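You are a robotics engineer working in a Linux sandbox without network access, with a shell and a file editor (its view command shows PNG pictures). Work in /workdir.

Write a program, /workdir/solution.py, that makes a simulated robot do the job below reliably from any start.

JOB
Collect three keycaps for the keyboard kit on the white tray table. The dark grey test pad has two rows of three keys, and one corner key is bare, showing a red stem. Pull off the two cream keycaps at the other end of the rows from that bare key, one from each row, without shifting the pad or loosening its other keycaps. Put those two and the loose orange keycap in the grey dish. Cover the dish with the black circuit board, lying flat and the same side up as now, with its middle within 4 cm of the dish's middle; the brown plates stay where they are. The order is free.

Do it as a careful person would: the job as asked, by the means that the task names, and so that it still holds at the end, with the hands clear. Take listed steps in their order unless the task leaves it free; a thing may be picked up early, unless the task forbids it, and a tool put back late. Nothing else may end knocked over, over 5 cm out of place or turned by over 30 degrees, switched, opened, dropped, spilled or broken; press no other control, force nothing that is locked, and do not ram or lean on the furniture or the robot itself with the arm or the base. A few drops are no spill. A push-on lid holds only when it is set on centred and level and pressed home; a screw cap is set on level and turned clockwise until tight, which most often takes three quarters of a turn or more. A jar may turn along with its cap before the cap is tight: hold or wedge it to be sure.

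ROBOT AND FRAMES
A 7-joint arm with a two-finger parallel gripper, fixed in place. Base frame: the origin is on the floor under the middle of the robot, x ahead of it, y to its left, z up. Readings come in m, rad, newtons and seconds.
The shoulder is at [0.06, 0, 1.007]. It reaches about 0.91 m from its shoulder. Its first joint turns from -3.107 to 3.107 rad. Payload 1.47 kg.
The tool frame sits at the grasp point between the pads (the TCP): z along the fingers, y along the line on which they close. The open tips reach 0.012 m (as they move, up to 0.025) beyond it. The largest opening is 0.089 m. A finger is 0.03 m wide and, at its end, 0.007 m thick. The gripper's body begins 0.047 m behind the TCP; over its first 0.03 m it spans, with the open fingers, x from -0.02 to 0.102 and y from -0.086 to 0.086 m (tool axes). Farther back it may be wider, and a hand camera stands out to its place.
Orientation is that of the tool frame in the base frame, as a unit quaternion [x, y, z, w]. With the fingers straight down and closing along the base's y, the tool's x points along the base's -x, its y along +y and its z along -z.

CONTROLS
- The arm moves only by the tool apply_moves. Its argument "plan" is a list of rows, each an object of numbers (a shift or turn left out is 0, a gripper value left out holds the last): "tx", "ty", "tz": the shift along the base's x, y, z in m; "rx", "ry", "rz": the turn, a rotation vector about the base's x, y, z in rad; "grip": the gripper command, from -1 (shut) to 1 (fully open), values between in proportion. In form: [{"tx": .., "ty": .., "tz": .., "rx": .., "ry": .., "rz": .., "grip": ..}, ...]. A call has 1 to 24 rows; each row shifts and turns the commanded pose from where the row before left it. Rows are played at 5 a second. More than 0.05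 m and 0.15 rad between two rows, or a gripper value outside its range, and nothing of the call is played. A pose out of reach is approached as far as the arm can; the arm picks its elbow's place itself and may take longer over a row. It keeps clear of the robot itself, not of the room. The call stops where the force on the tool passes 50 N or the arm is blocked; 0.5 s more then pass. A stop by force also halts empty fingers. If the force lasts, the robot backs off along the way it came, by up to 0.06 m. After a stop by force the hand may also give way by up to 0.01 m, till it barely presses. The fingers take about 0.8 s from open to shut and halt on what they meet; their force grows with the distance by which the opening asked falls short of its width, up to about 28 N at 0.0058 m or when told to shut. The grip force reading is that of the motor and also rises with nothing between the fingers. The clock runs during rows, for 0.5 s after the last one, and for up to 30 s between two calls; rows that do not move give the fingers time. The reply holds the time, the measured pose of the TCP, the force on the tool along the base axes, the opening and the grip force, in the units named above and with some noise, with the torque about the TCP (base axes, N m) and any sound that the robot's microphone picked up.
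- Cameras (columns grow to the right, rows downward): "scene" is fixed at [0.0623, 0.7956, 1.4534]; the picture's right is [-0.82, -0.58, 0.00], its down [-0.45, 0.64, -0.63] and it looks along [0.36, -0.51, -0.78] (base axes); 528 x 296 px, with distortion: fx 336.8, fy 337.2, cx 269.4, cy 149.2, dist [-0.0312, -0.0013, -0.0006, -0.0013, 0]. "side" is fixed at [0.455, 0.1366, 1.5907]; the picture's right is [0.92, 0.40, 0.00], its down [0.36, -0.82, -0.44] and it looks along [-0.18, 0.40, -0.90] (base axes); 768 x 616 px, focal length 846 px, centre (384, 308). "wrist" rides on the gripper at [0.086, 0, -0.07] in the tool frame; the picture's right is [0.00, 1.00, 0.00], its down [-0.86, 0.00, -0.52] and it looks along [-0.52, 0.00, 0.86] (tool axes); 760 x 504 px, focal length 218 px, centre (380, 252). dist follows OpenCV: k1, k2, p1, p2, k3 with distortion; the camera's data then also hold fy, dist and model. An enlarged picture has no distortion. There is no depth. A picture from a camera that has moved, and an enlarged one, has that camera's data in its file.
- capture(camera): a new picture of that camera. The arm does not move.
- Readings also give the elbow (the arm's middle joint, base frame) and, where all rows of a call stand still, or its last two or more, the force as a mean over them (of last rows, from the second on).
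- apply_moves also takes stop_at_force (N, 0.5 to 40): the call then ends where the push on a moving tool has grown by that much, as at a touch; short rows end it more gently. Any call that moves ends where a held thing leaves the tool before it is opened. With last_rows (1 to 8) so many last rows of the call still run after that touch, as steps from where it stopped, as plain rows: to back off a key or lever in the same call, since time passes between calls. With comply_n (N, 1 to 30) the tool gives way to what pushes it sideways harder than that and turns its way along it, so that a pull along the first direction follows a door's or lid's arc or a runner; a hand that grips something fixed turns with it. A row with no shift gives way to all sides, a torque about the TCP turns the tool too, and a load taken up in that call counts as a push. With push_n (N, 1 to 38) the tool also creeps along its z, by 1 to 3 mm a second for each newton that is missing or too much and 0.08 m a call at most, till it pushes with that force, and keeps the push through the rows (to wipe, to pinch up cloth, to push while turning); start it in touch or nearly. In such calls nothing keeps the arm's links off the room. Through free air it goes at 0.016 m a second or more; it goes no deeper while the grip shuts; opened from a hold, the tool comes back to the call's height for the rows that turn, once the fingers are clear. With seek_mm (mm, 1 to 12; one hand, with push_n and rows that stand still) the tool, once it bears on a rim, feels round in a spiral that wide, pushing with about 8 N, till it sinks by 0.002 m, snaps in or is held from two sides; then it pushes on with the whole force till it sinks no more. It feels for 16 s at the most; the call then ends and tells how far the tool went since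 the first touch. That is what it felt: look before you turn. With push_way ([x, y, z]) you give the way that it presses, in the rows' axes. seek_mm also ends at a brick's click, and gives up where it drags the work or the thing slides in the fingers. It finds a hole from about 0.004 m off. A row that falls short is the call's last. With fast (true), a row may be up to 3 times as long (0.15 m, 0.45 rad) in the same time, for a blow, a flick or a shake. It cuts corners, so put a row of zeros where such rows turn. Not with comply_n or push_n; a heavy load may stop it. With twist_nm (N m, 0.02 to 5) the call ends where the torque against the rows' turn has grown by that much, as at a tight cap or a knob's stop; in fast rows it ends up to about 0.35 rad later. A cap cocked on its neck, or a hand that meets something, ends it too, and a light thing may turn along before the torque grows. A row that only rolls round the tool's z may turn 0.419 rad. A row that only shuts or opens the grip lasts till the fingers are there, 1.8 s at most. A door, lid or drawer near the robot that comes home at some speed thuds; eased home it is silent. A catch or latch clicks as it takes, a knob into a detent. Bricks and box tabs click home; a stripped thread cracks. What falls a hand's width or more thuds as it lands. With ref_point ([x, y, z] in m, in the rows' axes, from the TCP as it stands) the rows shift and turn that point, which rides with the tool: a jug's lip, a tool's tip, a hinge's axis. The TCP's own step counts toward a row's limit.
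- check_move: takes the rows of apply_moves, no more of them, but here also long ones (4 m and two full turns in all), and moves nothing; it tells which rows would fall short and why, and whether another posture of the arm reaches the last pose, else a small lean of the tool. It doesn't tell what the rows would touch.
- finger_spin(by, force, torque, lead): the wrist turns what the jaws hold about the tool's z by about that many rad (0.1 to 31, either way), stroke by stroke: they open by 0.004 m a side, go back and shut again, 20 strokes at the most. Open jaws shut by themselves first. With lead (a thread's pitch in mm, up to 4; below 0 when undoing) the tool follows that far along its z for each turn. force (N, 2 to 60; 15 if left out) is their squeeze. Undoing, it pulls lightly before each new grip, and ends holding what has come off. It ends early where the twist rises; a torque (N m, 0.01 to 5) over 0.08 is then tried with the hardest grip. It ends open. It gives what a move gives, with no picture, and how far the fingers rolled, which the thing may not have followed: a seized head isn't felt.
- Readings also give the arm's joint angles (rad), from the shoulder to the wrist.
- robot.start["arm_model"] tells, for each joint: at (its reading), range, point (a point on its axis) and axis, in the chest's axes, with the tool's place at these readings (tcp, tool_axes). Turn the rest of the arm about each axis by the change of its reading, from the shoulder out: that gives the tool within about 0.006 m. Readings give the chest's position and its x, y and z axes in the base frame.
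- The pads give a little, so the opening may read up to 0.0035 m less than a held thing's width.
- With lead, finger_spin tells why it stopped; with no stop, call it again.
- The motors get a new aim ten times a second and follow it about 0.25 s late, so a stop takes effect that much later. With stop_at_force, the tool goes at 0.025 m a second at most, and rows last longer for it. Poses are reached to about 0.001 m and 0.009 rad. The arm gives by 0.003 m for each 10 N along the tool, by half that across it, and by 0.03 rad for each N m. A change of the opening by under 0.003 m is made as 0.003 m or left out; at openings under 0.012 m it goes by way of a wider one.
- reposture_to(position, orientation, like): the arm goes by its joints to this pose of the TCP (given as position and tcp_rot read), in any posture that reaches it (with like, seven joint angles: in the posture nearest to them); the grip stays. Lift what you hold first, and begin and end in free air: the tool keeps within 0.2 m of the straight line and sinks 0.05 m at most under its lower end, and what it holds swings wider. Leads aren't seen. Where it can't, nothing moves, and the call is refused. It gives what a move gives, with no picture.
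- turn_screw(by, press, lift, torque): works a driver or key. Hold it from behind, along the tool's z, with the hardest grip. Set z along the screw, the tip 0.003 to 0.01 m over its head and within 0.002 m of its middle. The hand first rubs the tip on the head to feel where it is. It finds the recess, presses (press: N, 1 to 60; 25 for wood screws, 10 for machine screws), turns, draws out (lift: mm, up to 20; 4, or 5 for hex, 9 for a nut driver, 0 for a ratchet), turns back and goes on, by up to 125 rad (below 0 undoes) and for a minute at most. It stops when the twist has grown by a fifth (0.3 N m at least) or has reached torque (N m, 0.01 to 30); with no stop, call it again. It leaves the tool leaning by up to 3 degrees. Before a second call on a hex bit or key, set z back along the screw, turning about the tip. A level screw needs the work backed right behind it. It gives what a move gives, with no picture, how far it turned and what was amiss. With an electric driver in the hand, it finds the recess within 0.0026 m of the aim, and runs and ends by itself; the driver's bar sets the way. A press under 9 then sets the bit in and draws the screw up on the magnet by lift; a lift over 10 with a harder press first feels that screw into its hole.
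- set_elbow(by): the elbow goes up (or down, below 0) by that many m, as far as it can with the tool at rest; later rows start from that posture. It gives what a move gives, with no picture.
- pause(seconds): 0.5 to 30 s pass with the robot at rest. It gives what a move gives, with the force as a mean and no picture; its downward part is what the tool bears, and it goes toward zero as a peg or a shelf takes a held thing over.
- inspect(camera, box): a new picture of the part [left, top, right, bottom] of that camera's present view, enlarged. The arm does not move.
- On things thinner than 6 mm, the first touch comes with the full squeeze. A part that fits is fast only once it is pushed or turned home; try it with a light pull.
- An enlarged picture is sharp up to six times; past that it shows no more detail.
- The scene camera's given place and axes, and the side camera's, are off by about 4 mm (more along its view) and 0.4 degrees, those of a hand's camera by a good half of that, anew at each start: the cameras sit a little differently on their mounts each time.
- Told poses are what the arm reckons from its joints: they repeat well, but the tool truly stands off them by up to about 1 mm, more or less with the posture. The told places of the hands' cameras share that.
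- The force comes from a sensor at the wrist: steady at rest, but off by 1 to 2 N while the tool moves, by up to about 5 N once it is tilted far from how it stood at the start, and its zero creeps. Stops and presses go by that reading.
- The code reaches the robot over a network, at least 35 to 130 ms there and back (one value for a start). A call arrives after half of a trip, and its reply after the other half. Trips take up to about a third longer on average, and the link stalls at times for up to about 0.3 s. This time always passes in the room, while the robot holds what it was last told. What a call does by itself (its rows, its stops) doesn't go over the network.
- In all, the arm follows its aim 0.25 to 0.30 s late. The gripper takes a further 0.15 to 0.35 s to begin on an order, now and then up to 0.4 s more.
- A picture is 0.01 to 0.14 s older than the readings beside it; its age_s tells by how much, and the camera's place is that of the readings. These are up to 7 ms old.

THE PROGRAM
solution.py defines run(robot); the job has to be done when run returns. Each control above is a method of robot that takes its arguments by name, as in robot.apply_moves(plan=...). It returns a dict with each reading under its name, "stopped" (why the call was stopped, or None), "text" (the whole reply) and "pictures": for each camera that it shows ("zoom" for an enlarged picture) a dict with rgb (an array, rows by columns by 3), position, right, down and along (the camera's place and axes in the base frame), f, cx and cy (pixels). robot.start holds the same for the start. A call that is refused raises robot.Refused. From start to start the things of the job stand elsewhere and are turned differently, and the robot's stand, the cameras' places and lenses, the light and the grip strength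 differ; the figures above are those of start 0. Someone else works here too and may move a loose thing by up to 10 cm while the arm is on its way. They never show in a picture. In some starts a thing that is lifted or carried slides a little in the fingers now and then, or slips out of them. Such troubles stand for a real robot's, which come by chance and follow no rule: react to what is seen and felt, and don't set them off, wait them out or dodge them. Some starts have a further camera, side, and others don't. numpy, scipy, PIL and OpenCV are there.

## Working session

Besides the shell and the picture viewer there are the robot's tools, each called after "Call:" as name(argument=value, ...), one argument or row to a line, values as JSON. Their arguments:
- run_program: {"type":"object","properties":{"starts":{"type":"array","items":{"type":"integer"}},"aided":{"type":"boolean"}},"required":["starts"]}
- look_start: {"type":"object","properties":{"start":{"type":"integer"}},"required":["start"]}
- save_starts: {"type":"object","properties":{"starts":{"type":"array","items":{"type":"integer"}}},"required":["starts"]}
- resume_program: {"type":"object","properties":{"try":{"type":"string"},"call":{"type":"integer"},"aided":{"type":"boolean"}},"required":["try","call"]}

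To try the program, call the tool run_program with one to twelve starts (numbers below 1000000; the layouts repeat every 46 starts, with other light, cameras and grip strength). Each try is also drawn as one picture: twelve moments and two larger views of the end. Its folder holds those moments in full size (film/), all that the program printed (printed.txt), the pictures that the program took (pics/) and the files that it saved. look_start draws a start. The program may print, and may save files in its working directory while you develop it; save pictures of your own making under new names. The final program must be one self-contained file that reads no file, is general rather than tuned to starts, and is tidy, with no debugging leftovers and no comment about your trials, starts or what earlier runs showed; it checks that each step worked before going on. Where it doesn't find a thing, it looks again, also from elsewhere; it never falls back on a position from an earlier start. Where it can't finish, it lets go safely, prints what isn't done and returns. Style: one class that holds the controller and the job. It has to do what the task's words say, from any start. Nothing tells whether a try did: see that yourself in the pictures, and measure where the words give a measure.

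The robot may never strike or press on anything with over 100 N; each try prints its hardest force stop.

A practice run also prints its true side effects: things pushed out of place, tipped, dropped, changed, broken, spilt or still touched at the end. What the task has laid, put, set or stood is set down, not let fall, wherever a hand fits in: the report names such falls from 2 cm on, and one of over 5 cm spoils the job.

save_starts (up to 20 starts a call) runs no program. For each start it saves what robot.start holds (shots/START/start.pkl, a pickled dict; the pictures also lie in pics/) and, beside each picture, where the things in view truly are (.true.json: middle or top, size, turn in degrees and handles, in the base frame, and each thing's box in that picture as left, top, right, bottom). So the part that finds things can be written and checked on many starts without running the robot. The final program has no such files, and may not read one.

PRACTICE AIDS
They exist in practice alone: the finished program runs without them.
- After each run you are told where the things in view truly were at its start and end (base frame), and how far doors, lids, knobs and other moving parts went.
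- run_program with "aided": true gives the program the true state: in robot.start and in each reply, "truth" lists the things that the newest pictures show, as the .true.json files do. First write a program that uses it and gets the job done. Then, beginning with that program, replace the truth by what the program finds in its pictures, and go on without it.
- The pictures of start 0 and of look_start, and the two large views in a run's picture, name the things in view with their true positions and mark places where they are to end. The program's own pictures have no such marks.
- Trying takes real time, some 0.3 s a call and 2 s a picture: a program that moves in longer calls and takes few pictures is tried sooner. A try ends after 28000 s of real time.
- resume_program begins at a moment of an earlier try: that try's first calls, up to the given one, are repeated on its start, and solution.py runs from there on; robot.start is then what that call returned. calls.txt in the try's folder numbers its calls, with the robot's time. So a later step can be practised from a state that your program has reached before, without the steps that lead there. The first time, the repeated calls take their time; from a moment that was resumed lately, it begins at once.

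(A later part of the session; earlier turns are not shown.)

Call:
run_program(
  starts=[50,58,63,64,65,66,67,68,69,71,73,78],
  aided=true,
)

```text
start 50: the program ran to its end; ended at 289 s after 184 calls; force stops 0; side effects: none; picture: runs/065_start50/film.png
truly, at the start (base frame, m): keycap four middle [0.551, 0.415, 0.765], turned 0.0 degrees; test dish top [0.455, 0.5, 0.744], turned -90.0 degrees; keycap one middle [0.551, 0.434, 0.765], turned 0.0 degrees; orange keycap middle [0.473, 0.375, 0.744], turned -28.0 degrees; black circuit board middle [0.336, 0.518, 0.747], turned -90.0 degrees; grey test dish middle [0.455, 0.5, 0.749], turned -90.0 degrees; six-key test pad middle [0.57, 0.45, 0.751], turned 0.0 degrees; kitchen scale middle [0.07, 0.38, 0.749], turned -90.0 degrees; brown stepped plate middle [0.336, 0.516, 0.744], turned -90.0 degrees; brown stepped plate middle [0.336, 0.516, 0.741], turned -90.0 degrees; kitchen scale tare button middle [-0.016, 0.325, 0.759], slid to -0.0 (shut 0.0, open 0.002); keycap five middle [0.57, 0.415, 0.765], turned 0.0 degrees; black probe middle [0.057, 0.576, 0.745], turned 0.0 degrees; keycap two middle [0.57, 0.434, 0.765], turned 0.0 degrees; test key six middle [0.589, 0.415, 0.762], slid to -0.0 (shut 0.0, open 0.004); audio jack middle [0.293, 0.657, 0.743], turned -97.0 degrees
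truly, at the end (base frame, m): keycap four middle [0.48, 0.518, 0.748], turned 0.0 degrees; test dish top [0.455, 0.501, 0.744], turned -90.0 degrees; keycap one middle [0.466, 0.48, 0.748], turned 0.0 degrees; orange keycap middle [0.441, 0.519, 0.748], turned 0.0 degrees; black circuit board middle [0.462, 0.504, 0.759], turned -92.0 degrees; grey test dish middle [0.455, 0.501, 0.749], turned -90.0 degrees; six-key test pad middle [0.57, 0.45, 0.751], turned 0.0 degrees; six-key test pad cord middle [0.58, 0.536, 0.766]; six-key test pad plug middle [0.57, 0.6, 0.761], turned 0.0 degrees; test key one middle [0.551, 0.435, 0.762], slid to -0.0 (shut 0.0, open 0.004); keycap two middle [0.57, 0.434, 0.765], turned 0.0 degrees; test key four middle [0.551, 0.415, 0.762], slid to -0.0 (shut 0.0, open 0.004); keycap three middle [0.589, 0.434, 0.765], turned 0.0 degrees; keycap five middle [0.57, 0.415, 0.765], turned 0.0 degrees; test key six middle [0.589, 0.415, 0.762], slid to -0.0 (shut 0.0, open 0.004); brown stepped plate middle [0.341, 0.518, 0.744], turned -90.0 degrees
truly, parts that move: kitchen scale tare button slides from 0 (shut) to 2 (open) mm: -0 at the start, -0 to -0 on the way, -0 at the end; test key six slides from 0 (shut) to 4 (open) mm: -0 at the start, -0 to -0 on the way, -0 at the end; test key four slides from 0 (shut) to 4 (open) mm: -0 at the start, -0 to 0.2 on the way, -0 at the end; test key one slides from 0 (shut) to 4 (open) mm: -0 at the start, -0 to -0 on the way, -0 at the end
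Done.
pad+ loosen pull+ put+ pull+ put+ pick- pick+ put+ lift+ lay
t=289 calls=184 level=0.7399

start 58: the program ran to its end; ended at 305 s after 208 calls; force stops 0; side effects: none; picture: runs/065_start58/film.png
truly, at the start (base frame, m): keycap four middle [0.551, 0.415, 0.765], turned 0.0 degrees; test dish top [0.455, 0.5, 0.744], turned -90.0 degrees; keycap one middle [0.551, 0.434, 0.765], turned 0.0 degrees; orange keycap middle [0.394, 0.396, 0.744], turned -2.0 degrees; black circuit board middle [0.337, 0.518, 0.747], turned -90.0 degrees; grey test dish middle [0.455, 0.5, 0.749], turned -90.0 degrees; six-key test pad middle [0.57, 0.45, 0.751], turned 0.0 degrees; brown stepped plate middle [0.336, 0.516, 0.744], turned -90.0 degrees; brown stepped plate middle [0.336, 0.516, 0.741], turned -90.0 degrees; kitchen scale middle [0.07, 0.38, 0.749], turned -90.0 degrees; keycap five middle [0.57, 0.415, 0.765], turned 0.0 degrees; keycap two middle [0.57, 0.434, 0.765], turned 0.0 degrees; keycap three middle [0.589, 0.434, 0.765], turned 0.0 degrees; test key six middle [0.589, 0.415, 0.762], slid to -0.0 (shut 0.0, open 0.004); kitchen scale tare button middle [-0.016, 0.325, 0.759], slid to -0.0 (shut 0.0, open 0.002); audio jack middle [0.293, 0.657, 0.743], turned -97.0 degrees
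truly, at the end (base frame, m): keycap four middle [0.477, 0.517, 0.748], turned 0.0 degrees; test dish top [0.455, 0.5, 0.744], turned -90.0 degrees; keycap one middle [0.457, 0.479, 0.748], turned 0.0 degrees; orange keycap middle [0.441, 0.521, 0.748], turned 0.0 degrees; black circuit board middle [0.461, 0.498, 0.759], turned -92.0 degrees; grey test dish middle [0.455, 0.5, 0.749], turned -90.0 degrees; six-key test pad middle [0.569, 0.451, 0.751], turned -1.0 degrees; brown stepped plate middle [0.343, 0.518, 0.744], turned -91.0 degrees; brown stepped plate middle [0.343, 0.518, 0.741], turned -91.0 degrees; test key one middle [0.55, 0.435, 0.762], slid to -0.0 (shut 0.0, open 0.004); six-key test pad cord middle [0.58, 0.536, 0.767]; six-key test pad plug middle [0.57, 0.6, 0.761], turned 0.0 degrees; test key four middle [0.549, 0.416, 0.762], slid to -0.0 (shut 0.0, open 0.004); keycap two middle [0.569, 0.435, 0.765], turned -1.0 degrees; keycap five middle [0.568, 0.416, 0.765], turned -1.0 degrees; keycap three middle [0.588, 0.435, 0.765], turned -1.0 degrees
truly, parts that move: test key six slides from 0 (shut) to 4 (open) mm: -0 at the start, -0 to -0 on the way, -0 at the end; kitchen scale tare button slides from 0 (shut) to 2 (open) mm: -0 at the start, -0 to -0 on the way, -0 at the end; test key four slides from 0 (shut) to 4 (open) mm: -0 at the start, -0 to 0.1 on the way, -0 at the end; test key one slides from 0 (shut) to 4 (open) mm: -0 at the start, -0 to -0 on the way, -0 at the end
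Done.
pad+ loosen pull+ put+ pull+ put+ pick+ put+ lift+ lay lift- lift+ lay
t=305 calls=208 level=0.7398

start 63: the program ran to its end; ended at 269 s after 171 calls; force stops 0; side effects: none; picture: runs/065_start63/film.png
truly, at the start (base frame, m): keycap four middle [0.451, 0.415, 0.765], turned 0.0 degrees; test dish top [0.355, 0.5, 0.744], turned -90.0 degrees; keycap one middle [0.451, 0.434, 0.765], turned 0.0 degrees; orange keycap middle [0.363, 0.414, 0.744], turned 139.0 degrees; black circuit board middle [0.237, 0.518, 0.747], turned -90.0 degrees; grey test dish middle [0.355, 0.5, 0.749], turned -90.0 degrees; six-key test pad middle [0.47, 0.45, 0.751], turned 0.0 degrees; striped scarf middle [0.656, 0.171, 0.776]; keycap five middle [0.47, 0.415, 0.765], turned 0.0 degrees; test key six middle [0.489, 0.415, 0.762], slid to -0.0 (shut 0.0, open 0.004); keycap two middle [0.47, 0.434, 0.765], turned 0.0 degrees; keycap three middle [0.489, 0.434, 0.765], turned 0.0 degrees; black shawl middle [0.688, 0.215, 0.671]; brown storage carton middle [0.82, 0.18, 0.828], turned -91.0 degrees; flat pin box middle [0.606, 0.418, 0.703], turned -110.0 degrees; six-key test pad cord middle [0.48, 0.535, 0.766]
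truly, at the end (base frame, m): keycap four middle [0.374, 0.48, 0.748], turned 0.0 degrees; test dish top [0.355, 0.5, 0.744], turned -90.0 degrees; keycap one middle [0.378, 0.519, 0.748], turned 0.0 degrees; orange keycap middle [0.341, 0.51, 0.748], turned 90.0 degrees; black circuit board middle [0.359, 0.502, 0.759], turned -92.0 degrees; grey test dish middle [0.355, 0.5, 0.749], turned -90.0 degrees; six-key test pad middle [0.47, 0.449, 0.751], turned 0.0 degrees; six-key test pad cord middle [0.48, 0.535, 0.766]; six-key test pad plug middle [0.47, 0.599, 0.761], turned 0.0 degrees; test key one middle [0.451, 0.433, 0.762], slid to -0.0 (shut 0.0, open 0.004); keycap two middle [0.47, 0.433, 0.765], turned 0.0 degrees; test key four middle [0.451, 0.414, 0.762], slid to -0.0 (shut 0.0, open 0.004); keycap three middle [0.489, 0.433, 0.765], turned 0.0 degrees; keycap five middle [0.47, 0.414, 0.765], turned 0.0 degrees; test key six middle [0.489, 0.414, 0.762], slid to -0.0 (shut 0.0, open 0.004); brown stepped plate middle [0.24, 0.518, 0.744], turned -91.0 degrees
truly, parts that move: test key six slides from 0 (shut) to 4 (open) mm: -0 at the start, -0 to -0 on the way, -0 at the end; test key one slides from 0 (shut) to 4 (open) mm: -0 at the start, -0 to 0.2 on the way, -0 at the end; test key four slides from 0 (shut) to 4 (open) mm: -0 at the start, -0 to -0 on the way, -0 at the end
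Done.
pad+ loosen pull+ put+ pull+ put+ pick+ put+ lift+ lay
t=269 calls=171 level=0.7397

start 64: the program ran to its end; ended at 257 s after 171 calls; force stops 0; side effects: none; picture: runs/065_start64/film.png
truly, at the start (base frame, m): keycap four middle [0.501, 0.415, 0.765], turned 0.0 degrees; test dish top [0.405, 0.5, 0.744], turned -90.0 degrees; keycap one middle [0.501, 0.434, 0.765], turned 0.0 degrees; orange keycap middle [0.402, 0.386, 0.744], turned -168.0 degrees; black circuit board middle [0.287, 0.518, 0.747], turned -90.0 degrees; grey test dish middle [0.405, 0.5, 0.749], turned -90.0 degrees; six-key test pad middle [0.52, 0.45, 0.751], turned 0.0 degrees; brown stepped plate middle [0.286, 0.516, 0.744], turned -90.0 degrees; brown stepped plate middle [0.286, 0.516, 0.741], turned -90.0 degrees; keycap five middle [0.52, 0.415, 0.765], turned 0.0 degrees; keycap two middle [0.52, 0.434, 0.765], turned 0.0 degrees; test key six middle [0.539, 0.415, 0.762], slid to -0.0 (shut 0.0, open 0.004); keycap three middle [0.539, 0.434, 0.765], turned 0.0 degrees; kitchen scale middle [0.02, 0.38, 0.749], turned -90.0 degrees; six-key test pad cord middle [0.53, 0.535, 0.766]; narrow red and cream diode strip middle [0.284, 0.655, 0.742], turned -177.0 degrees
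truly, at the end (base frame, m): keycap four middle [0.424, 0.545, 0.748], turned -4.0 degrees; test dish top [0.396, 0.529, 0.744], turned -90.0 degrees; keycap one middle [0.406, 0.508, 0.748], turned -2.0 degrees; orange keycap middle [0.385, 0.55, 0.748], turned -91.0 degrees; black circuit board middle [0.401, 0.53, 0.759], turned -94.0 degrees; grey test dish middle [0.396, 0.529, 0.749], turned -90.0 degrees; six-key test pad middle [0.52, 0.449, 0.751], turned 0.0 degrees; six-key test pad plug middle [0.52, 0.599, 0.761], turned 0.0 degrees; six-key test pad cord middle [0.529, 0.535, 0.766]; test key one middle [0.501, 0.433, 0.762], slid to -0.0 (shut 0.0, open 0.004); keycap two middle [0.52, 0.433, 0.765], turned 0.0 degrees; keycap three middle [0.539, 0.433, 0.765], turned 0.0 degrees; test key four middle [0.501, 0.414, 0.762], slid to -0.0 (shut 0.0, open 0.004); keycap five middle [0.52, 0.414, 0.765], turned 0.0 degrees; test key six middle [0.539, 0.414, 0.762], slid to -0.0 (shut 0.0, open 0.004); brown stepped plate middle [0.291, 0.518, 0.744], turned -90.0 degrees
truly, parts that move: test key six slides from 0 (shut) to 4 (open) mm: -0 at the start, -0 to -0 on the way, -0 at the end; test key four slides from 0 (shut) to 4 (open) mm: -0 at the start, -0 to 2 on the way, -0 at the end; test key one slides from 0 (shut) to 4 (open) mm: -0 at the start, -0 to -0 on the way, -0 at the end
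Done.
pad+ loosen pull+ put+ pull+ put+ pick+ put+ lift+ lay
t=257 calls=171 level=0.7401

start 65: the program ran to its end; ended at 259 s after 171 calls; force stops 0; side effects: none; picture: runs/065_start65/film.png
truly, at the start (base frame, m): keycap four middle [0.501, 0.415, 0.765], turned 0.0 degrees; test dish top [0.405, 0.5, 0.744], turned -90.0 degrees; keycap one middle [0.501, 0.434, 0.765], turned 0.0 degrees; orange keycap middle [0.358, 0.389, 0.744], turned 6.0 degrees; black circuit board middle [0.287, 0.518, 0.747], turned -90.0 degrees; grey test dish middle [0.405, 0.5, 0.749], turned -90.0 degrees; six-key test pad middle [0.52, 0.45, 0.751], turned 0.0 degrees; brown stepped plate middle [0.286, 0.516, 0.744], turned -90.0 degrees; brown stepped plate middle [0.286, 0.516, 0.741], turned -90.0 degrees; kitchen scale middle [0.02, 0.38, 0.749], turned -90.0 degrees; keycap five middle [0.52, 0.415, 0.765], turned 0.0 degrees; keycap two middle [0.52, 0.434, 0.765], turned 0.0 degrees; kitchen scale tare button middle [-0.066, 0.325, 0.759], slid to -0.0 (shut 0.0, open 0.002); test key six middle [0.539, 0.415, 0.762], slid to -0.0 (shut 0.0, open 0.004); keycap three middle [0.539, 0.434, 0.765], turned 0.0 degrees; audio jack middle [0.243, 0.657, 0.743], turned -97.0 degrees
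truly, at the end (base frame, m): keycap four middle [0.426, 0.517, 0.748], turned 0.0 degrees; test dish top [0.405, 0.5, 0.744], turned -90.0 degrees; keycap one middle [0.409, 0.481, 0.748], turned 0.0 degrees; orange keycap middle [0.387, 0.522, 0.748], turned 90.0 degrees; black circuit board middle [0.409, 0.502, 0.759], turned -92.0 degrees; grey test dish middle [0.405, 0.5, 0.749], turned -90.0 degrees; six-key test pad middle [0.519, 0.45, 0.751], turned -1.0 degrees; six-key test pad cord middle [0.529, 0.535, 0.766]; six-key test pad plug middle [0.52, 0.6, 0.761], turned -1.0 degrees; test key one middle [0.5, 0.435, 0.762], slid to -0.0 (shut 0.0, open 0.004); keycap two middle [0.519, 0.434, 0.765], turned -1.0 degrees; test key four middle [0.499, 0.415, 0.762], slid to -0.0 (shut 0.0, open 0.004); keycap three middle [0.538, 0.434, 0.765], turned -1.0 degrees; keycap five middle [0.518, 0.415, 0.765], turned -1.0 degrees; test key six middle [0.538, 0.415, 0.762], slid to -0.0 (shut 0.0, open 0.004); brown stepped plate middle [0.289, 0.518, 0.744], turned -90.0 degrees
truly, parts that move: kitchen scale tare button slides from 0 (shut) to 2 (open) mm: -0 at the start, -0 to -0 on the way, -0 at the end; test key six slides from 0 (shut) to 4 (open) mm: -0 at the start, -0 to -0 on the way, -0 at the end; test key four slides from 0 (shut) to 4 (open) mm: -0 at the start, -0 to 0.6 on the way, -0 at the end; test key one slides from 0 (shut) to 4 (open) mm: -0 at the start, -0 to -0 on the way, -0 at the end
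Done.
pad+ loosen pull+ put+ pull+ put+ pick+ put+ lift+ lay
t=259 calls=171 level=0.7403

start 66: the program ran to its end; ended at 265 s after 170 calls; force stops 0; side effects: none; picture: runs/065_start66/film.png
truly, at the start (base frame, m): keycap four middle [0.501, 0.465, 0.765], turned 0.0 degrees; test dish top [0.405, 0.55, 0.744], turned -90.0 degrees; keycap one middle [0.501, 0.484, 0.765], turned 0.0 degrees; orange keycap middle [0.345, 0.421, 0.744], turned 64.0 degrees; black circuit board middle [0.286, 0.568, 0.747], turned -90.0 degrees; grey test dish middle [0.405, 0.55, 0.749], turned -90.0 degrees; six-key test pad middle [0.52, 0.5, 0.751], turned 0.0 degrees; kitchen scale tare button middle [-0.066, 0.375, 0.759], slid to -0.0 (shut 0.0, open 0.002); kitchen scale middle [0.02, 0.43, 0.749], turned -90.0 degrees; sponge middle [-0.2, 0.375, 0.756]; black probe middle [0.007, 0.626, 0.745], turned 0.0 degrees; red probe middle [0.007, 0.671, 0.745], turned -1.0 degrees; red test lead middle [-0.123, 0.714, 0.743]; black test lead middle [-0.159, 0.707, 0.742]; short masking tape middle [-0.353, 0.505, 0.745]; meter dial middle [0.018, 0.77, 0.777], turned to 0.0 degrees (shut 0.0, open 100.0)
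truly, at the end (base frame, m): keycap four middle [0.426, 0.567, 0.748], turned 0.0 degrees; test dish top [0.406, 0.551, 0.744], turned -90.0 degrees; keycap one middle [0.404, 0.531, 0.748], turned 0.0 degrees; orange keycap middle [0.38, 0.574, 0.748], turned 0.0 degrees; black circuit board middle [0.41, 0.553, 0.759], turned -92.0 degrees; grey test dish middle [0.406, 0.551, 0.749], turned -90.0 degrees; six-key test pad middle [0.519, 0.501, 0.751], turned -1.0 degrees; six-key test pad cord middle [0.53, 0.586, 0.767]; test key one middle [0.5, 0.486, 0.762], slid to -0.0 (shut 0.0, open 0.004); keycap two middle [0.519, 0.485, 0.765], turned -1.0 degrees; six-key test pad plug middle [0.52, 0.65, 0.761], turned 0.0 degrees; test key four middle [0.5, 0.467, 0.762], slid to -0.0 (shut 0.0, open 0.004); keycap five middle [0.519, 0.466, 0.765], turned -1.0 degrees; keycap three middle [0.538, 0.485, 0.765], turned -1.0 degrees; test key six middle [0.538, 0.466, 0.762], slid to -0.0 (shut 0.0, open 0.004); brown stepped plate middle [0.288, 0.567, 0.744], turned -90.0 degrees
truly, parts that move: kitchen scale tare button slides from 0 (shut) to 2 (open) mm: -0 at the start, -0 to -0 on the way, -0 at the end; meter dial turns from 0 (shut) to 100 (open) degrees: 0 at the start, 0 to 0 on the way, 0 at the end; test key six slides from 0 (shut) to 4 (open) mm: -0 at the start, -0 to -0 on the way, -0 at the end; test key four slides from 0 (shut) to 4 (open) mm: -0 at the start, -0 to 0.7 on the way, -0 at the end; test key one slides from 0 (shut) to 4 (open) mm: -0 at the start, -0 to -0 on the way, -0 at the end
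Done.
pad+ loosen pull+ put+ pull+ put+ pick+ put+ lift+ lay
t=265 calls=170 level=0.7397

start 67: the program ran to its end; ended at 261 s after 172 calls; force stops 0; side effects: none; picture: runs/065_start67/film.png
truly, at the start (base frame, m): keycap four middle [0.551, 0.415, 0.765], turned 0.0 degrees; test dish top [0.455, 0.5, 0.744], turned -90.0 degrees; keycap one middle [0.551, 0.434, 0.765], turned 0.0 degrees; orange keycap middle [0.476, 0.403, 0.744], turned 125.0 degrees; black circuit board middle [0.337, 0.518, 0.747], turned -90.0 degrees; grey test dish middle [0.455, 0.5, 0.749], turned -90.0 degrees; six-key test pad middle [0.57, 0.45, 0.751], turned 0.0 degrees; kitchen scale middle [0.07, 0.38, 0.749], turned -90.0 degrees; kitchen scale tare button middle [-0.016, 0.325, 0.759], slid to -0.0 (shut 0.0, open 0.002); black probe middle [0.057, 0.576, 0.745], turned 0.0 degrees; sponge middle [-0.15, 0.325, 0.756]; red probe middle [0.057, 0.621, 0.745], turned -1.0 degrees; brown stepped plate middle [0.336, 0.516, 0.744], turned -90.0 degrees; brown stepped plate middle [0.336, 0.516, 0.741], turned -90.0 degrees; meter dial middle [0.068, 0.72, 0.777], turned to 0.0 degrees (shut 0.0, open 100.0); audio jack middle [0.293, 0.657, 0.743], turned -97.0 degrees
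truly, at the end (base frame, m): keycap four middle [0.477, 0.519, 0.748], turned 0.0 degrees; test dish top [0.453, 0.501, 0.744], turned -90.0 degrees; keycap one middle [0.461, 0.481, 0.748], turned -1.0 degrees; orange keycap middle [0.439, 0.522, 0.748], turned 90.0 degrees; black circuit board middle [0.457, 0.504, 0.759], turned -93.0 degrees; grey test dish middle [0.453, 0.501, 0.749], turned -90.0 degrees; six-key test pad middle [0.569, 0.455, 0.751], turned 0.0 degrees; six-key test pad cord middle [0.58, 0.538, 0.768]; six-key test pad plug middle [0.57, 0.601, 0.761], turned -1.0 degrees; test key one middle [0.55, 0.439, 0.762], slid to -0.0 (shut 0.0, open 0.004); keycap two middle [0.569, 0.439, 0.765], turned 0.0 degrees; test key four middle [0.55, 0.42, 0.762], slid to -0.0 (shut 0.0, open 0.004); keycap three middle [0.588, 0.438, 0.765], turned 0.0 degrees; keycap five middle [0.569, 0.419, 0.765], turned 0.0 degrees; test key six middle [0.588, 0.419, 0.762], slid to -0.0 (shut 0.0, open 0.004); brown stepped plate middle [0.339, 0.517, 0.744], turned -90.0 degrees
truly, parts that move: kitchen scale tare button slides from 0 (shut) to 2 (open) mm: -0 at the start, -0 to -0 on the way, -0 at the end; meter dial turns from 0 (shut) to 100 (open) degrees: 0 at the start, 0 to 0 on the way, 0 at the end; test key six slides from 0 (shut) to 4 (open) mm: -0 at the start, -0 to -0 on the way, -0 at the end; test key four slides from 0 (shut) to 4 (open) mm: -0 at the start, -0 to 0.5 on the way, -0 at the end; test key one slides from 0 (shut) to 4 (open) mm: -0 at the start, -0 to -0 on the way, -0 at the end
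Done.
pad+ loosen pull+ put+ pull+ put+ pick+ put+ lift+ lay
t=261 calls=172 level=0.7403

start 68: the program ran to its end; ended at 270 s after 174 calls; force stops 0; side effects: none; picture: runs/065_start68/film.png
truly, at the start (base frame, m): keycap four middle [0.451, 0.465, 0.765], turned 0.0 degrees; test dish top [0.355, 0.55, 0.744], turned -90.0 degrees; keycap one middle [0.451, 0.484, 0.765], turned 0.0 degrees; orange keycap middle [0.371, 0.425, 0.744], turned 86.0 degrees; black circuit board middle [0.237, 0.568, 0.747], turned -90.0 degrees; grey test dish middle [0.355, 0.55, 0.749], turned -90.0 degrees; six-key test pad middle [0.47, 0.5, 0.751], turned 0.0 degrees; striped scarf middle [0.656, 0.221, 0.776]; keycap five middle [0.47, 0.465, 0.765], turned 0.0 degrees; test key six middle [0.489, 0.465, 0.762], slid to -0.0 (shut 0.0, open 0.004); keycap three middle [0.489, 0.484, 0.765], turned 0.0 degrees; keycap two middle [0.47, 0.484, 0.765], turned 0.0 degrees; black shawl middle [0.688, 0.265, 0.671]; flat pin box middle [0.606, 0.468, 0.703], turned -110.0 degrees; six-key test pad cord middle [0.48, 0.585, 0.766]; white eraser middle [0.6, 0.531, 0.706], turned -90.0 degrees
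truly, at the end (base frame, m): keycap four middle [0.384, 0.622, 0.748], turned 0.0 degrees; test dish top [0.36, 0.603, 0.744], turned -90.0 degrees; keycap one middle [0.381, 0.583, 0.748], turned 0.0 degrees; orange keycap middle [0.343, 0.614, 0.748], turned 1.0 degrees; black circuit board middle [0.366, 0.604, 0.759], turned -92.0 degrees; grey test dish middle [0.36, 0.603, 0.749], turned -90.0 degrees; six-key test pad middle [0.47, 0.503, 0.751], turned -1.0 degrees; six-key test pad cord middle [0.481, 0.587, 0.767]; six-key test pad plug middle [0.47, 0.65, 0.761], turned 0.0 degrees; test key one middle [0.451, 0.487, 0.762], slid to -0.0 (shut 0.0, open 0.004); keycap two middle [0.47, 0.487, 0.765], turned -1.0 degrees; test key four middle [0.45, 0.468, 0.762], slid to -0.0 (shut 0.0, open 0.004); keycap three middle [0.489, 0.486, 0.765], turned -1.0 degrees; keycap five middle [0.469, 0.468, 0.765], turned -1.0 degrees; test key six middle [0.488, 0.467, 0.762], slid to -0.0 (shut 0.0, open 0.004); brown stepped plate middle [0.239, 0.567, 0.744], turned -90.0 degrees
truly, parts that move: test key six slides from 0 (shut) to 4 (open) mm: -0 at the start, -0 to -0 on the way, -0 at the end; test key four slides from 0 (shut) to 4 (open) mm: -0 at the start, -0 to 0.7 on the way, -0 at the end; test key one slides from 0 (shut) to 4 (open) mm: -0 at the start, -0 to -0 on the way, -0 at the end
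Done.
pad+ loosen pull+ put+ pull+ put+ pick+ put+ lift+ lay
t=270 calls=174 level=0.7396

start 69: the program ran to its end; ended at 306 s after 196 calls; force stops 0; side effects: none; picture: runs/065_start69/film.png
truly, at the start (base frame, m): keycap four middle [0.501, 0.415, 0.765], turned 0.0 degrees; test dish top [0.405, 0.5, 0.744], turned -90.0 degrees; keycap one middle [0.501, 0.434, 0.765], turned 0.0 degrees; orange keycap middle [0.398, 0.418, 0.744], turned -103.0 degrees; black circuit board middle [0.286, 0.518, 0.747], turned -90.0 degrees; grey test dish middle [0.405, 0.5, 0.749], turned -90.0 degrees; six-key test pad middle [0.52, 0.45, 0.751], turned 0.0 degrees; keycap five middle [0.52, 0.415, 0.765], turned 0.0 degrees; test key six middle [0.539, 0.415, 0.762], slid to -0.0 (shut 0.0, open 0.004); keycap two middle [0.52, 0.434, 0.765], turned 0.0 degrees; keycap three middle [0.539, 0.434, 0.765], turned 0.0 degrees; striped scarf middle [0.706, 0.171, 0.776]
truly, at the end (base frame, m): keycap four middle [0.428, 0.518, 0.748], turned 0.0 degrees; test dish top [0.406, 0.5, 0.744], turned -90.0 degrees; keycap one middle [0.41, 0.482, 0.748], turned 0.0 degrees; orange keycap middle [0.389, 0.523, 0.748], turned 180.0 degrees; black circuit board middle [0.42, 0.506, 0.759], turned -92.0 degrees; grey test dish middle [0.406, 0.5, 0.749], turned -90.0 degrees; six-key test pad middle [0.52, 0.452, 0.751], turned 0.0 degrees; brown stepped plate middle [0.291, 0.518, 0.744], turned -91.0 degrees; brown stepped plate middle [0.291, 0.518, 0.741], turned -91.0 degrees; six-key test pad cord middle [0.53, 0.536, 0.767]; six-key test pad plug middle [0.52, 0.6, 0.761], turned 0.0 degrees; test key one middle [0.5, 0.436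, 0.762], slid to -0.0 (shut 0.0, open 0.004); keycap two middle [0.52, 0.436, 0.765], turned 0.0 degrees; test key four middle [0.5, 0.417, 0.762], slid to -0.0 (shut 0.0, open 0.004); keycap five middle [0.519, 0.417, 0.765], turned 0.0 degrees; keycap three middle [0.539, 0.435, 0.765], turned 0.0 degrees
truly, parts that move: test key six slides from 0 (shut) to 4 (open) mm: -0 at the start, -0 to -0 on the way, -0 at the end; test key four slides from 0 (shut) to 4 (open) mm: -0 at the start, -0 to 0.5 on the way, -0 at the end; test key one slides from 0 (shut) to 4 (open) mm: -0 at the start, -0 to -0 on the way, -0 at the end
Done.
pad+ loosen pull+ put+ pull+ put+ pick+ put+ lift+ lay lift+ lay
t=306 calls=196 level=0.7400

start 71: the program ran to its end; ended at 312 s after 194 calls; force stops 0; side effects: none; picture: runs/065_start71/film.png
truly, at the start (base frame, m): keycap four middle [0.551, 0.415, 0.765], turned 0.0 degrees; test dish top [0.455, 0.5, 0.744], turned -90.0 degrees; keycap one middle [0.551, 0.434, 0.765], turned 0.0 degrees; orange keycap middle [0.449, 0.389, 0.744], turned 155.0 degrees; black circuit board middle [0.337, 0.518, 0.747], turned -90.0 degrees; grey test dish middle [0.455, 0.5, 0.749], turned -90.0 degrees; six-key test pad middle [0.57, 0.45, 0.751], turned 0.0 degrees; brown stepped plate middle [0.336, 0.516, 0.744], turned -90.0 degrees; brown stepped plate middle [0.336, 0.516, 0.741], turned -90.0 degrees; kitchen scale middle [0.07, 0.38, 0.749], turned -90.0 degrees; audio jack middle [0.293, 0.657, 0.743], turned -97.0 degrees; kitchen scale tare button middle [-0.016, 0.325, 0.759], slid to -0.0 (shut 0.0, open 0.002); keycap five middle [0.57, 0.415, 0.765], turned 0.0 degrees; narrow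 red and cream diode strip middle [0.334, 0.655, 0.742], turned -177.0 degrees; keycap two middle [0.57, 0.434, 0.765], turned 0.0 degrees; reset switch middle [0.285, 0.665, 0.743], turned -114.0 degrees
truly, at the end (base frame, m): keycap four middle [0.478, 0.517, 0.748], turned 0.0 degrees; test dish top [0.456, 0.5, 0.744], turned -90.0 degrees; keycap one middle [0.459, 0.481, 0.748], turned 0.0 degrees; orange keycap middle [0.44, 0.523, 0.748], turned 180.0 degrees; black circuit board middle [0.462, 0.502, 0.759], turned -93.0 degrees; grey test dish middle [0.456, 0.5, 0.749], turned -90.0 degrees; six-key test pad middle [0.569, 0.453, 0.751], turned -1.0 degrees; six-key test pad cord middle [0.58, 0.537, 0.767]; six-key test pad plug middle [0.57, 0.6, 0.761], turned 0.0 degrees; test key one middle [0.55, 0.437, 0.762], slid to -0.0 (shut 0.0, open 0.004); keycap two middle [0.569, 0.437, 0.765], turned -1.0 degrees; test key four middle [0.549, 0.418, 0.762], slid to -0.0 (shut 0.0, open 0.004); keycap three middle [0.588, 0.436, 0.765], turned -1.0 degrees; keycap five middle [0.568, 0.418, 0.765], turned -1.0 degrees; test key six middle [0.587, 0.417, 0.762], slid to -0.0 (shut 0.0, open 0.004); brown stepped plate middle [0.339, 0.517, 0.744], turned -90.0 degrees
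truly, parts that move: kitchen scale tare button slides from 0 (shut) to 2 (open) mm: -0 at the start, -0 to -0 on the way, -0 at the end; test key six slides from 0 (shut) to 4 (open) mm: -0 at the start, -0 to -0 on the way, -0 at the end; test key four slides from 0 (shut) to 4 (open) mm: -0 at the start, -0 to 0.9 on the way, -0 at the end; test key one slides from 0 (shut) to 4 (open) mm: -0 at the start, -0 to -0 on the way, -0 at the end
Done.
pad+ loosen pull+ put+ pull+ put+ pick- pick+ put+ lift+ lay
t=312 calls=194 level=0.7407

start 73: the program ran to its end; ended at 268 s after 175 calls; force stops 0; side effects: none; picture: runs/065_start73/film.png
truly, at the start (base frame, m): keycap four middle [0.501, 0.415, 0.765], turned 0.0 degrees; test dish top [0.405, 0.5, 0.744], turned -90.0 degrees; keycap one middle [0.501, 0.434, 0.765], turned 0.0 degrees; orange keycap middle [0.437, 0.405, 0.744], turned 4.0 degrees; black circuit board middle [0.287, 0.518, 0.747], turned -90.0 degrees; grey test dish middle [0.405, 0.5, 0.749], turned -90.0 degrees; six-key test pad middle [0.52, 0.45, 0.751], turned 0.0 degrees; brown stepped plate middle [0.286, 0.516, 0.744], turned -90.0 degrees; brown stepped plate middle [0.286, 0.516, 0.741], turned -90.0 degrees; kitchen scale middle [0.02, 0.38, 0.749], turned -90.0 degrees; keycap five middle [0.52, 0.415, 0.765], turned 0.0 degrees; keycap two middle [0.52, 0.434, 0.765], turned 0.0 degrees; test key six middle [0.539, 0.415, 0.762], slid to -0.0 (shut 0.0, open 0.004); keycap three middle [0.539, 0.434, 0.765], turned 0.0 degrees
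truly, at the end (base frame, m): keycap four middle [0.427, 0.519, 0.748], turned 0.0 degrees; test dish top [0.405, 0.5, 0.744], turned -90.0 degrees; keycap one middle [0.413, 0.482, 0.748], turned 0.0 degrees; orange keycap middle [0.39, 0.524, 0.748], turned -90.0 degrees; black circuit board middle [0.412, 0.503, 0.759], turned -92.0 degrees; grey test dish middle [0.405, 0.5, 0.749], turned -90.0 degrees; six-key test pad middle [0.519, 0.451, 0.751], turned 0.0 degrees; six-key test pad cord middle [0.53, 0.536, 0.767]; six-key test pad plug middle [0.52, 0.6, 0.761], turned -1.0 degrees; test key one middle [0.5, 0.435, 0.762], slid to -0.0 (shut 0.0, open 0.004); keycap two middle [0.519, 0.435, 0.765], turned 0.0 degrees; test key four middle [0.5, 0.416, 0.762], slid to -0.0 (shut 0.0, open 0.004); keycap three middle [0.538, 0.435, 0.765], turned 0.0 degrees; keycap five middle [0.519, 0.416, 0.765], turned 0.0 degrees; test key six middle [0.538, 0.416, 0.762], slid to -0.0 (shut 0.0, open 0.004); brown stepped plate middle [0.291, 0.518, 0.744], turned -90.0 degrees
truly, parts that move: test key six slides from 0 (shut) to 4 (open) mm: -0 at the start, -0 to -0 on the way, -0 at the end; test key four slides from 0 (shut) to 4 (open) mm: -0 at the start, -0 to 2.1 on the way, -0 at the end; test key one slides from 0 (shut) to 4 (open) mm: -0 at the start, -0 to -0 on the way, -0 at the end
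Done.
pad+ loosen pull+ put+ pull+ put+ pick+ put+ lift+ lay
t=268 calls=175 level=0.7403

start 78: the program ran to its end; ended at 386 s after 253 calls; force stops 0; side effects: none; picture: runs/065_start78/film.png
truly, at the start (base frame, m): keycap four middle [0.451, 0.465, 0.765], turned 0.0 degrees; test dish top [0.355, 0.55, 0.744], turned -90.0 degrees; keycap one middle [0.451, 0.484, 0.765], turned 0.0 degrees; orange keycap middle [0.38, 0.452, 0.744], turned 99.0 degrees; black circuit board middle [0.237, 0.568, 0.747], turned -90.0 degrees; grey test dish middle [0.355, 0.55, 0.749], turned -90.0 degrees; six-key test pad middle [0.47, 0.5, 0.751], turned 0.0 degrees; striped scarf middle [0.656, 0.221, 0.776]; keycap five middle [0.47, 0.465, 0.765], turned 0.0 degrees; test key six middle [0.489, 0.465, 0.762], slid to -0.0 (shut 0.0, open 0.004)
truly, at the end (base frame, m): keycap four middle [0.377, 0.568, 0.748], turned -1.0 degrees; test dish top [0.355, 0.55, 0.744], turned -90.0 degrees; keycap one middle [0.449, 0.488, 0.766], turned -3.0 degrees; orange keycap middle [0.38, 0.452, 0.744], turned 99.0 degrees; black circuit board middle [0.237, 0.568, 0.747], turned -90.0 degrees; grey test dish middle [0.355, 0.55, 0.749], turned -90.0 degrees; six-key test pad middle [0.47, 0.51, 0.751], turned -2.0 degrees; brown stepped plate middle [0.236, 0.566, 0.744], turned -90.0 degrees; brown stepped plate middle [0.236, 0.566, 0.741], turned -90.0 degrees; test key one middle [0.451, 0.495, 0.762], slid to -0.0 (shut 0.0, open 0.004); test key four middle [0.45, 0.476, 0.762], slid to -0.0 (shut 0.0, open 0.004); keycap two middle [0.47, 0.494, 0.765], turned -2.0 degrees; keycap five middle [0.469, 0.475, 0.765], turned -2.0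 degrees; six-key test pad cord middle [0.483, 0.595, 0.766]; narrow red and cream diode strip middle [0.234, 0.705, 0.742], turned -177.0 degrees; keycap three middle [0.489, 0.493, 0.765], turned -2.0 degrees
truly, parts that move: test key six slides from 0 (shut) to 4 (open) mm: -0 at the start, -0 to -0 on the way, -0 at the end; test key four slides from 0 (shut) to 4 (open) mm: -0 at the start, -0 to 0.5 on the way, -0 at the end; test key one slides from 0 (shut) to 4 (open) mm: -0 at the start, -0 to -0 on the way, -0 at the end
Not done: taking the two cream keycaps off the pad; putting the three keycaps in the dish; covering the dish with the circuit board.
pad+ loosen pull+ put+ pull- pull- pull- pull- pull- pull- pull- pull- pull- pick- pull- pull-
t=386 calls=253 level=0.7399
```

```bash
cd /workdir; cat dev/lg.sh; grep -n -v '^    #' runs/065_start78/log.txt | cut -c1-170 | sed -n 1,140p
```

```text
#!/bin/sh
# usage: lg.sh run [from_call to_call]  : compact log
r=/workdir/runs/$1; [ -d $r ] || r=$(ls -d /workdir/runs/$1* | tail -1)
if [ -z "$2" ]; then awk '/^    #/{n=$1; if ($0 ~ /SOUND|left the tool/) {s=$0; sub(/.*(SOUND|STOP)/,"",s); print "   " n " " substr(s,1,50)}; next} /^match_outline|^fit_outline/{next} {print n, $0}' $r/log.txt | cut -c1-170
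else awk -v a=$2 -v b=$3 '/^    #/{n=substr($1,2)+0} n>=a && n<=b' $r/log.txt | sed 's/stopped in row/row/; s/the force on the tool changed by as much/touch/' | cut -c1-190; fi
1:      TRUTH keycap four ([0.451, 0.465, 0.765], 0.0, 0)
2:      TRUTH keycap one ([0.451, 0.484, 0.765], 0.0, 0)
3:      TRUTH orange keycap ([0.38, 0.452, 0.744], 99.0, 0)
4:      TRUTH black circuit board ([0.237, 0.568, 0.747], -90.0, 0)
5:      TRUTH grey test dish ([0.355, 0.55, 0.749], -90.0, 0)
6:      TRUTH six-key test pad ([0.47, 0.5, 0.751], 0.0, 0)
7:      TRUTH keycap five ([0.47, 0.465, 0.765], 0.0, 0)
9:      TRUTH brown stepped plate ([0.236, 0.566, 0.744], -90.0, 0)
12:find_tray -> True
15:      TRUTH keycap two ([0.47, 0.484, 0.765], 0.0, 0)
17:spot_pad -> ([0.4689, 0.4722, 0.7687],A(3.0,tilt 0.0))
20:spot_pad -> ([0.4679, 0.4712, 0.7687],A(3.0,tilt 0.0))
29:fit_pad -> (99e-6,([0.4703, 0.4754, 0.7692],A(0.5,tilt 0.4)),[-0.0, -0.0005, -0.0004, 0.0009, 0.0106, 0.0015])
36:touch_down -> 152e-6
38:measure_pad -> True
43:red_area -> 46e-6
48:measure_board -> (view,([0.2358, 0.567, 0.7474],A(92.6,tilt 1.4)))
54:touch_down -> -90e-6
62:track_dish -> 0.0015
63:spot_caps -> ()
64:find_dish -> True
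67:track_pad -> True
68:red_area -> 0.0000
69:red_area -> 0.0000
70:capped_ends -> ([-0.019, -0.0095],[-0.019, 0.0095])
74:track_pad -> True
77:lower_to_keys -> [0.4436, 0.4758, 0.7559]
80:touch_down -> 0.0003
82:      TRUTH keycap four ([0.451, 0.467, 0.765], 0.0, 1)
83:      TRUTH keycap one ([0.451, 0.486, 0.765], 1.0, 2)
84:      TRUTH six-key test pad ([0.47, 0.502, 0.751], 0.0, 0)
85:      TRUTH keycap five ([0.47, 0.467, 0.765], 0.0, 0)
86:      TRUTH keycap two ([0.47, 0.486, 0.765], 0.0, 0)
89:      TRUTH keycap four ([0.45, 0.467, 0.767], 0.0, 3)
90:      TRUTH keycap one ([0.45, 0.485, 0.767], 1.0, 3)
91:      TRUTH six-key test pad ([0.47, 0.502, 0.753], 0.0, 2)
92:      TRUTH keycap five ([0.469, 0.467, 0.767], 0.0, 2)
93:      TRUTH keycap two ([0.469, 0.486, 0.767], 0.0, 2)
95:      TRUTH keycap four ([0.45, 0.466, 0.767], 1.0, 0)
96:      TRUTH keycap one ([0.45, 0.485, 0.767], 0.0, 0)
97:      TRUTH six-key test pad ([0.469, 0.501, 0.751], 0.0, 0)
98:      TRUTH keycap two ([0.469, 0.485, 0.765], 0.0, 0)
99:      TRUTH keycap five ([0.469, 0.466, 0.765], 0.0, 0)
102:loosen_caps -> None
107:track_pad -> True
108:red_area -> 0.0000
109:red_area -> 0.0000
110:capped_ends -> ([-0.019, -0.0095],[-0.019, 0.0095])
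111:choose_key -> [-0.019, -0.0095]
115:track_pad -> True
118:lower_to_keys -> [0.4425, 0.4689, 0.7648]
121:      TRUTH keycap four ([0.45, 0.468, 0.767], 0.0, 0)
122:      TRUTH keycap one ([0.451, 0.487, 0.766], -1.0, 1)
123:      TRUTH six-key test pad ([0.47, 0.503, 0.751], 0.0, 0)
124:      TRUTH keycap five ([0.47, 0.468, 0.765], 0.0, 0)
125:      TRUTH keycap two ([0.47, 0.487, 0.765], 0.0, 0)
126:touch_down -> -0.0010
129:      TRUTH keycap four ([0.45, 0.469, 0.767], 1.0, 2)
130:pinch_cap -> True
132:      TRUTH keycap four ([0.45, 0.469, 0.77], 1.0, 2)
135:      TRUTH keycap four ([0.45, 0.469, 0.772], 1.0, 2)
137:draw_cap_off -> True
139:      TRUTH keycap four ([0.438, 0.469, 0.785], 1.0, 2)
141:      TRUTH keycap four ([0.438, 0.471, 0.785], 0.0, 26)
142:pull_cap -> True
143:plan_release -> ([0.3697, 0.5693, 0.7579],A(180.0,tilt 0.0))
145:      TRUTH keycap four ([0.377, 0.571, 0.784], 0.0, 26)
146:carry -> True
148:track_dish -> 0.0015
150:      TRUTH keycap four ([0.378, 0.57, 0.755], 0.0, 26)
152:      TRUTH keycap four ([0.378, 0.57, 0.752], 0.0, 26)
153:touch_down -> 0.0045
155:      TRUTH keycap four ([0.377, 0.568, 0.748], -1.0, 0)
157:put_in_dish -> True
162:track_dish -> 0.0000
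163:spot_caps -> ((0.9349,[0.3772, 0.5693, 0.7484],A(5.0,tilt 0.0)))
164:find_dish -> True
167:track_pad -> True
168:red_area -> 43e-6
169:red_area -> 0.0000
170:capped_ends -> ([-0.019, 0.0095])
171:choose_key -> [-0.019, 0.0095]
175:track_pad -> True
178:lower_to_keys -> [0.443, 0.4892, 0.7645]
181:      TRUTH keycap one ([0.451, 0.489, 0.767], 0.0, 0)
182:pinch_cap -> True
184:      TRUTH keycap one ([0.451, 0.489, 0.77], 0.0, 0)
185:draw_cap_off -> False
187:      TRUTH keycap one ([0.45, 0.489, 0.795], 0.0, 0)
188:pull_cap -> False
190:      TRUTH keycap one ([0.45, 0.488, 0.802], 0.0, 0)
192:      TRUTH keycap one ([0.447, 0.486, 0.768], -9.0, 40)
195:track_dish -> 0.0000
196:spot_caps -> ((0.9418,[0.3772, 0.5708, 0.7484],A(0.0,tilt 0.0)))
197:find_dish -> True
200:track_pad -> True
201:red_area -> 45e-6
202:red_area -> 0.0000
203:capped_ends -> ([-0.019, 0.0095])
204:spot_caps -> ()
205:choose_key -> [-0.019, 0.0095]
209:track_pad -> True
213:lower_to_keys -> [0.4428, 0.49, 0.7645]
215:      TRUTH keycap one ([0.446, 0.485, 0.767], -5.0, 49)
216:      TRUTH six-key test pad ([0.47, 0.505, 0.751], -1.0, 0)
217:      TRUTH keycap two ([0.47, 0.489, 0.765], -1.0, 0)
218:      TRUTH keycap five ([0.469, 0.47, 0.765], -1.0, 0)
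219:pinch_cap -> False
221:      TRUTH keycap one ([0.447, 0.485, 0.767], -9.0, 41)
222:pull_cap -> False
227:track_dish -> 0.0000
228:spot_caps -> ((0.9714,[0.3772, 0.5693, 0.7484],A(5.0,tilt 0.0)))
229:find_dish -> True
232:track_pad -> True
233:red_area -> 45e-6
234:red_area -> 0.0000
235:capped_ends -> ([-0.019, 0.0095])
236:spot_caps -> ()
237:choose_key -> [-0.019, 0.0095]
241:track_pad -> True
244:lower_to_keys -> [0.443, 0.4901, 0.7645]
246:      TRUTH keycap one ([0.447, 0.484, 0.767], -9.0, 56)
247:pinch_cap -> False
249:      TRUTH keycap one ([0.447, 0.485, 0.767], -8.0, 44)
250:pull_cap -> False
255:track_dish -> 0.0000
256:spot_caps -> ((0.9283,[0.3772, 0.5693, 0.7484],A(5.0,tilt 0.0)))
257:find_dish -> True
260:track_pad -> True
261:red_area -> 45e-6
262:red_area -> 0.0000
263:capped_ends -> ([-0.019, 0.0095])
264:spot_caps -> ()
265:choose_key -> [-0.019, 0.0095]
269:track_pad -> True
272:lower_to_keys -> [0.4433, 0.4911, 0.7645]
274:      TRUTH keycap one ([0.447, 0.485, 0.767], -9.0, 55)
275:      TRUTH six-key test pad ([0.47, 0.507, 0.751], -1.0, 0)
276:      TRUTH keycap two ([0.47, 0.491, 0.765], -1.0, 0)
277:      TRUTH keycap five ([0.469, 0.472, 0.765], -1.0, 0)
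```

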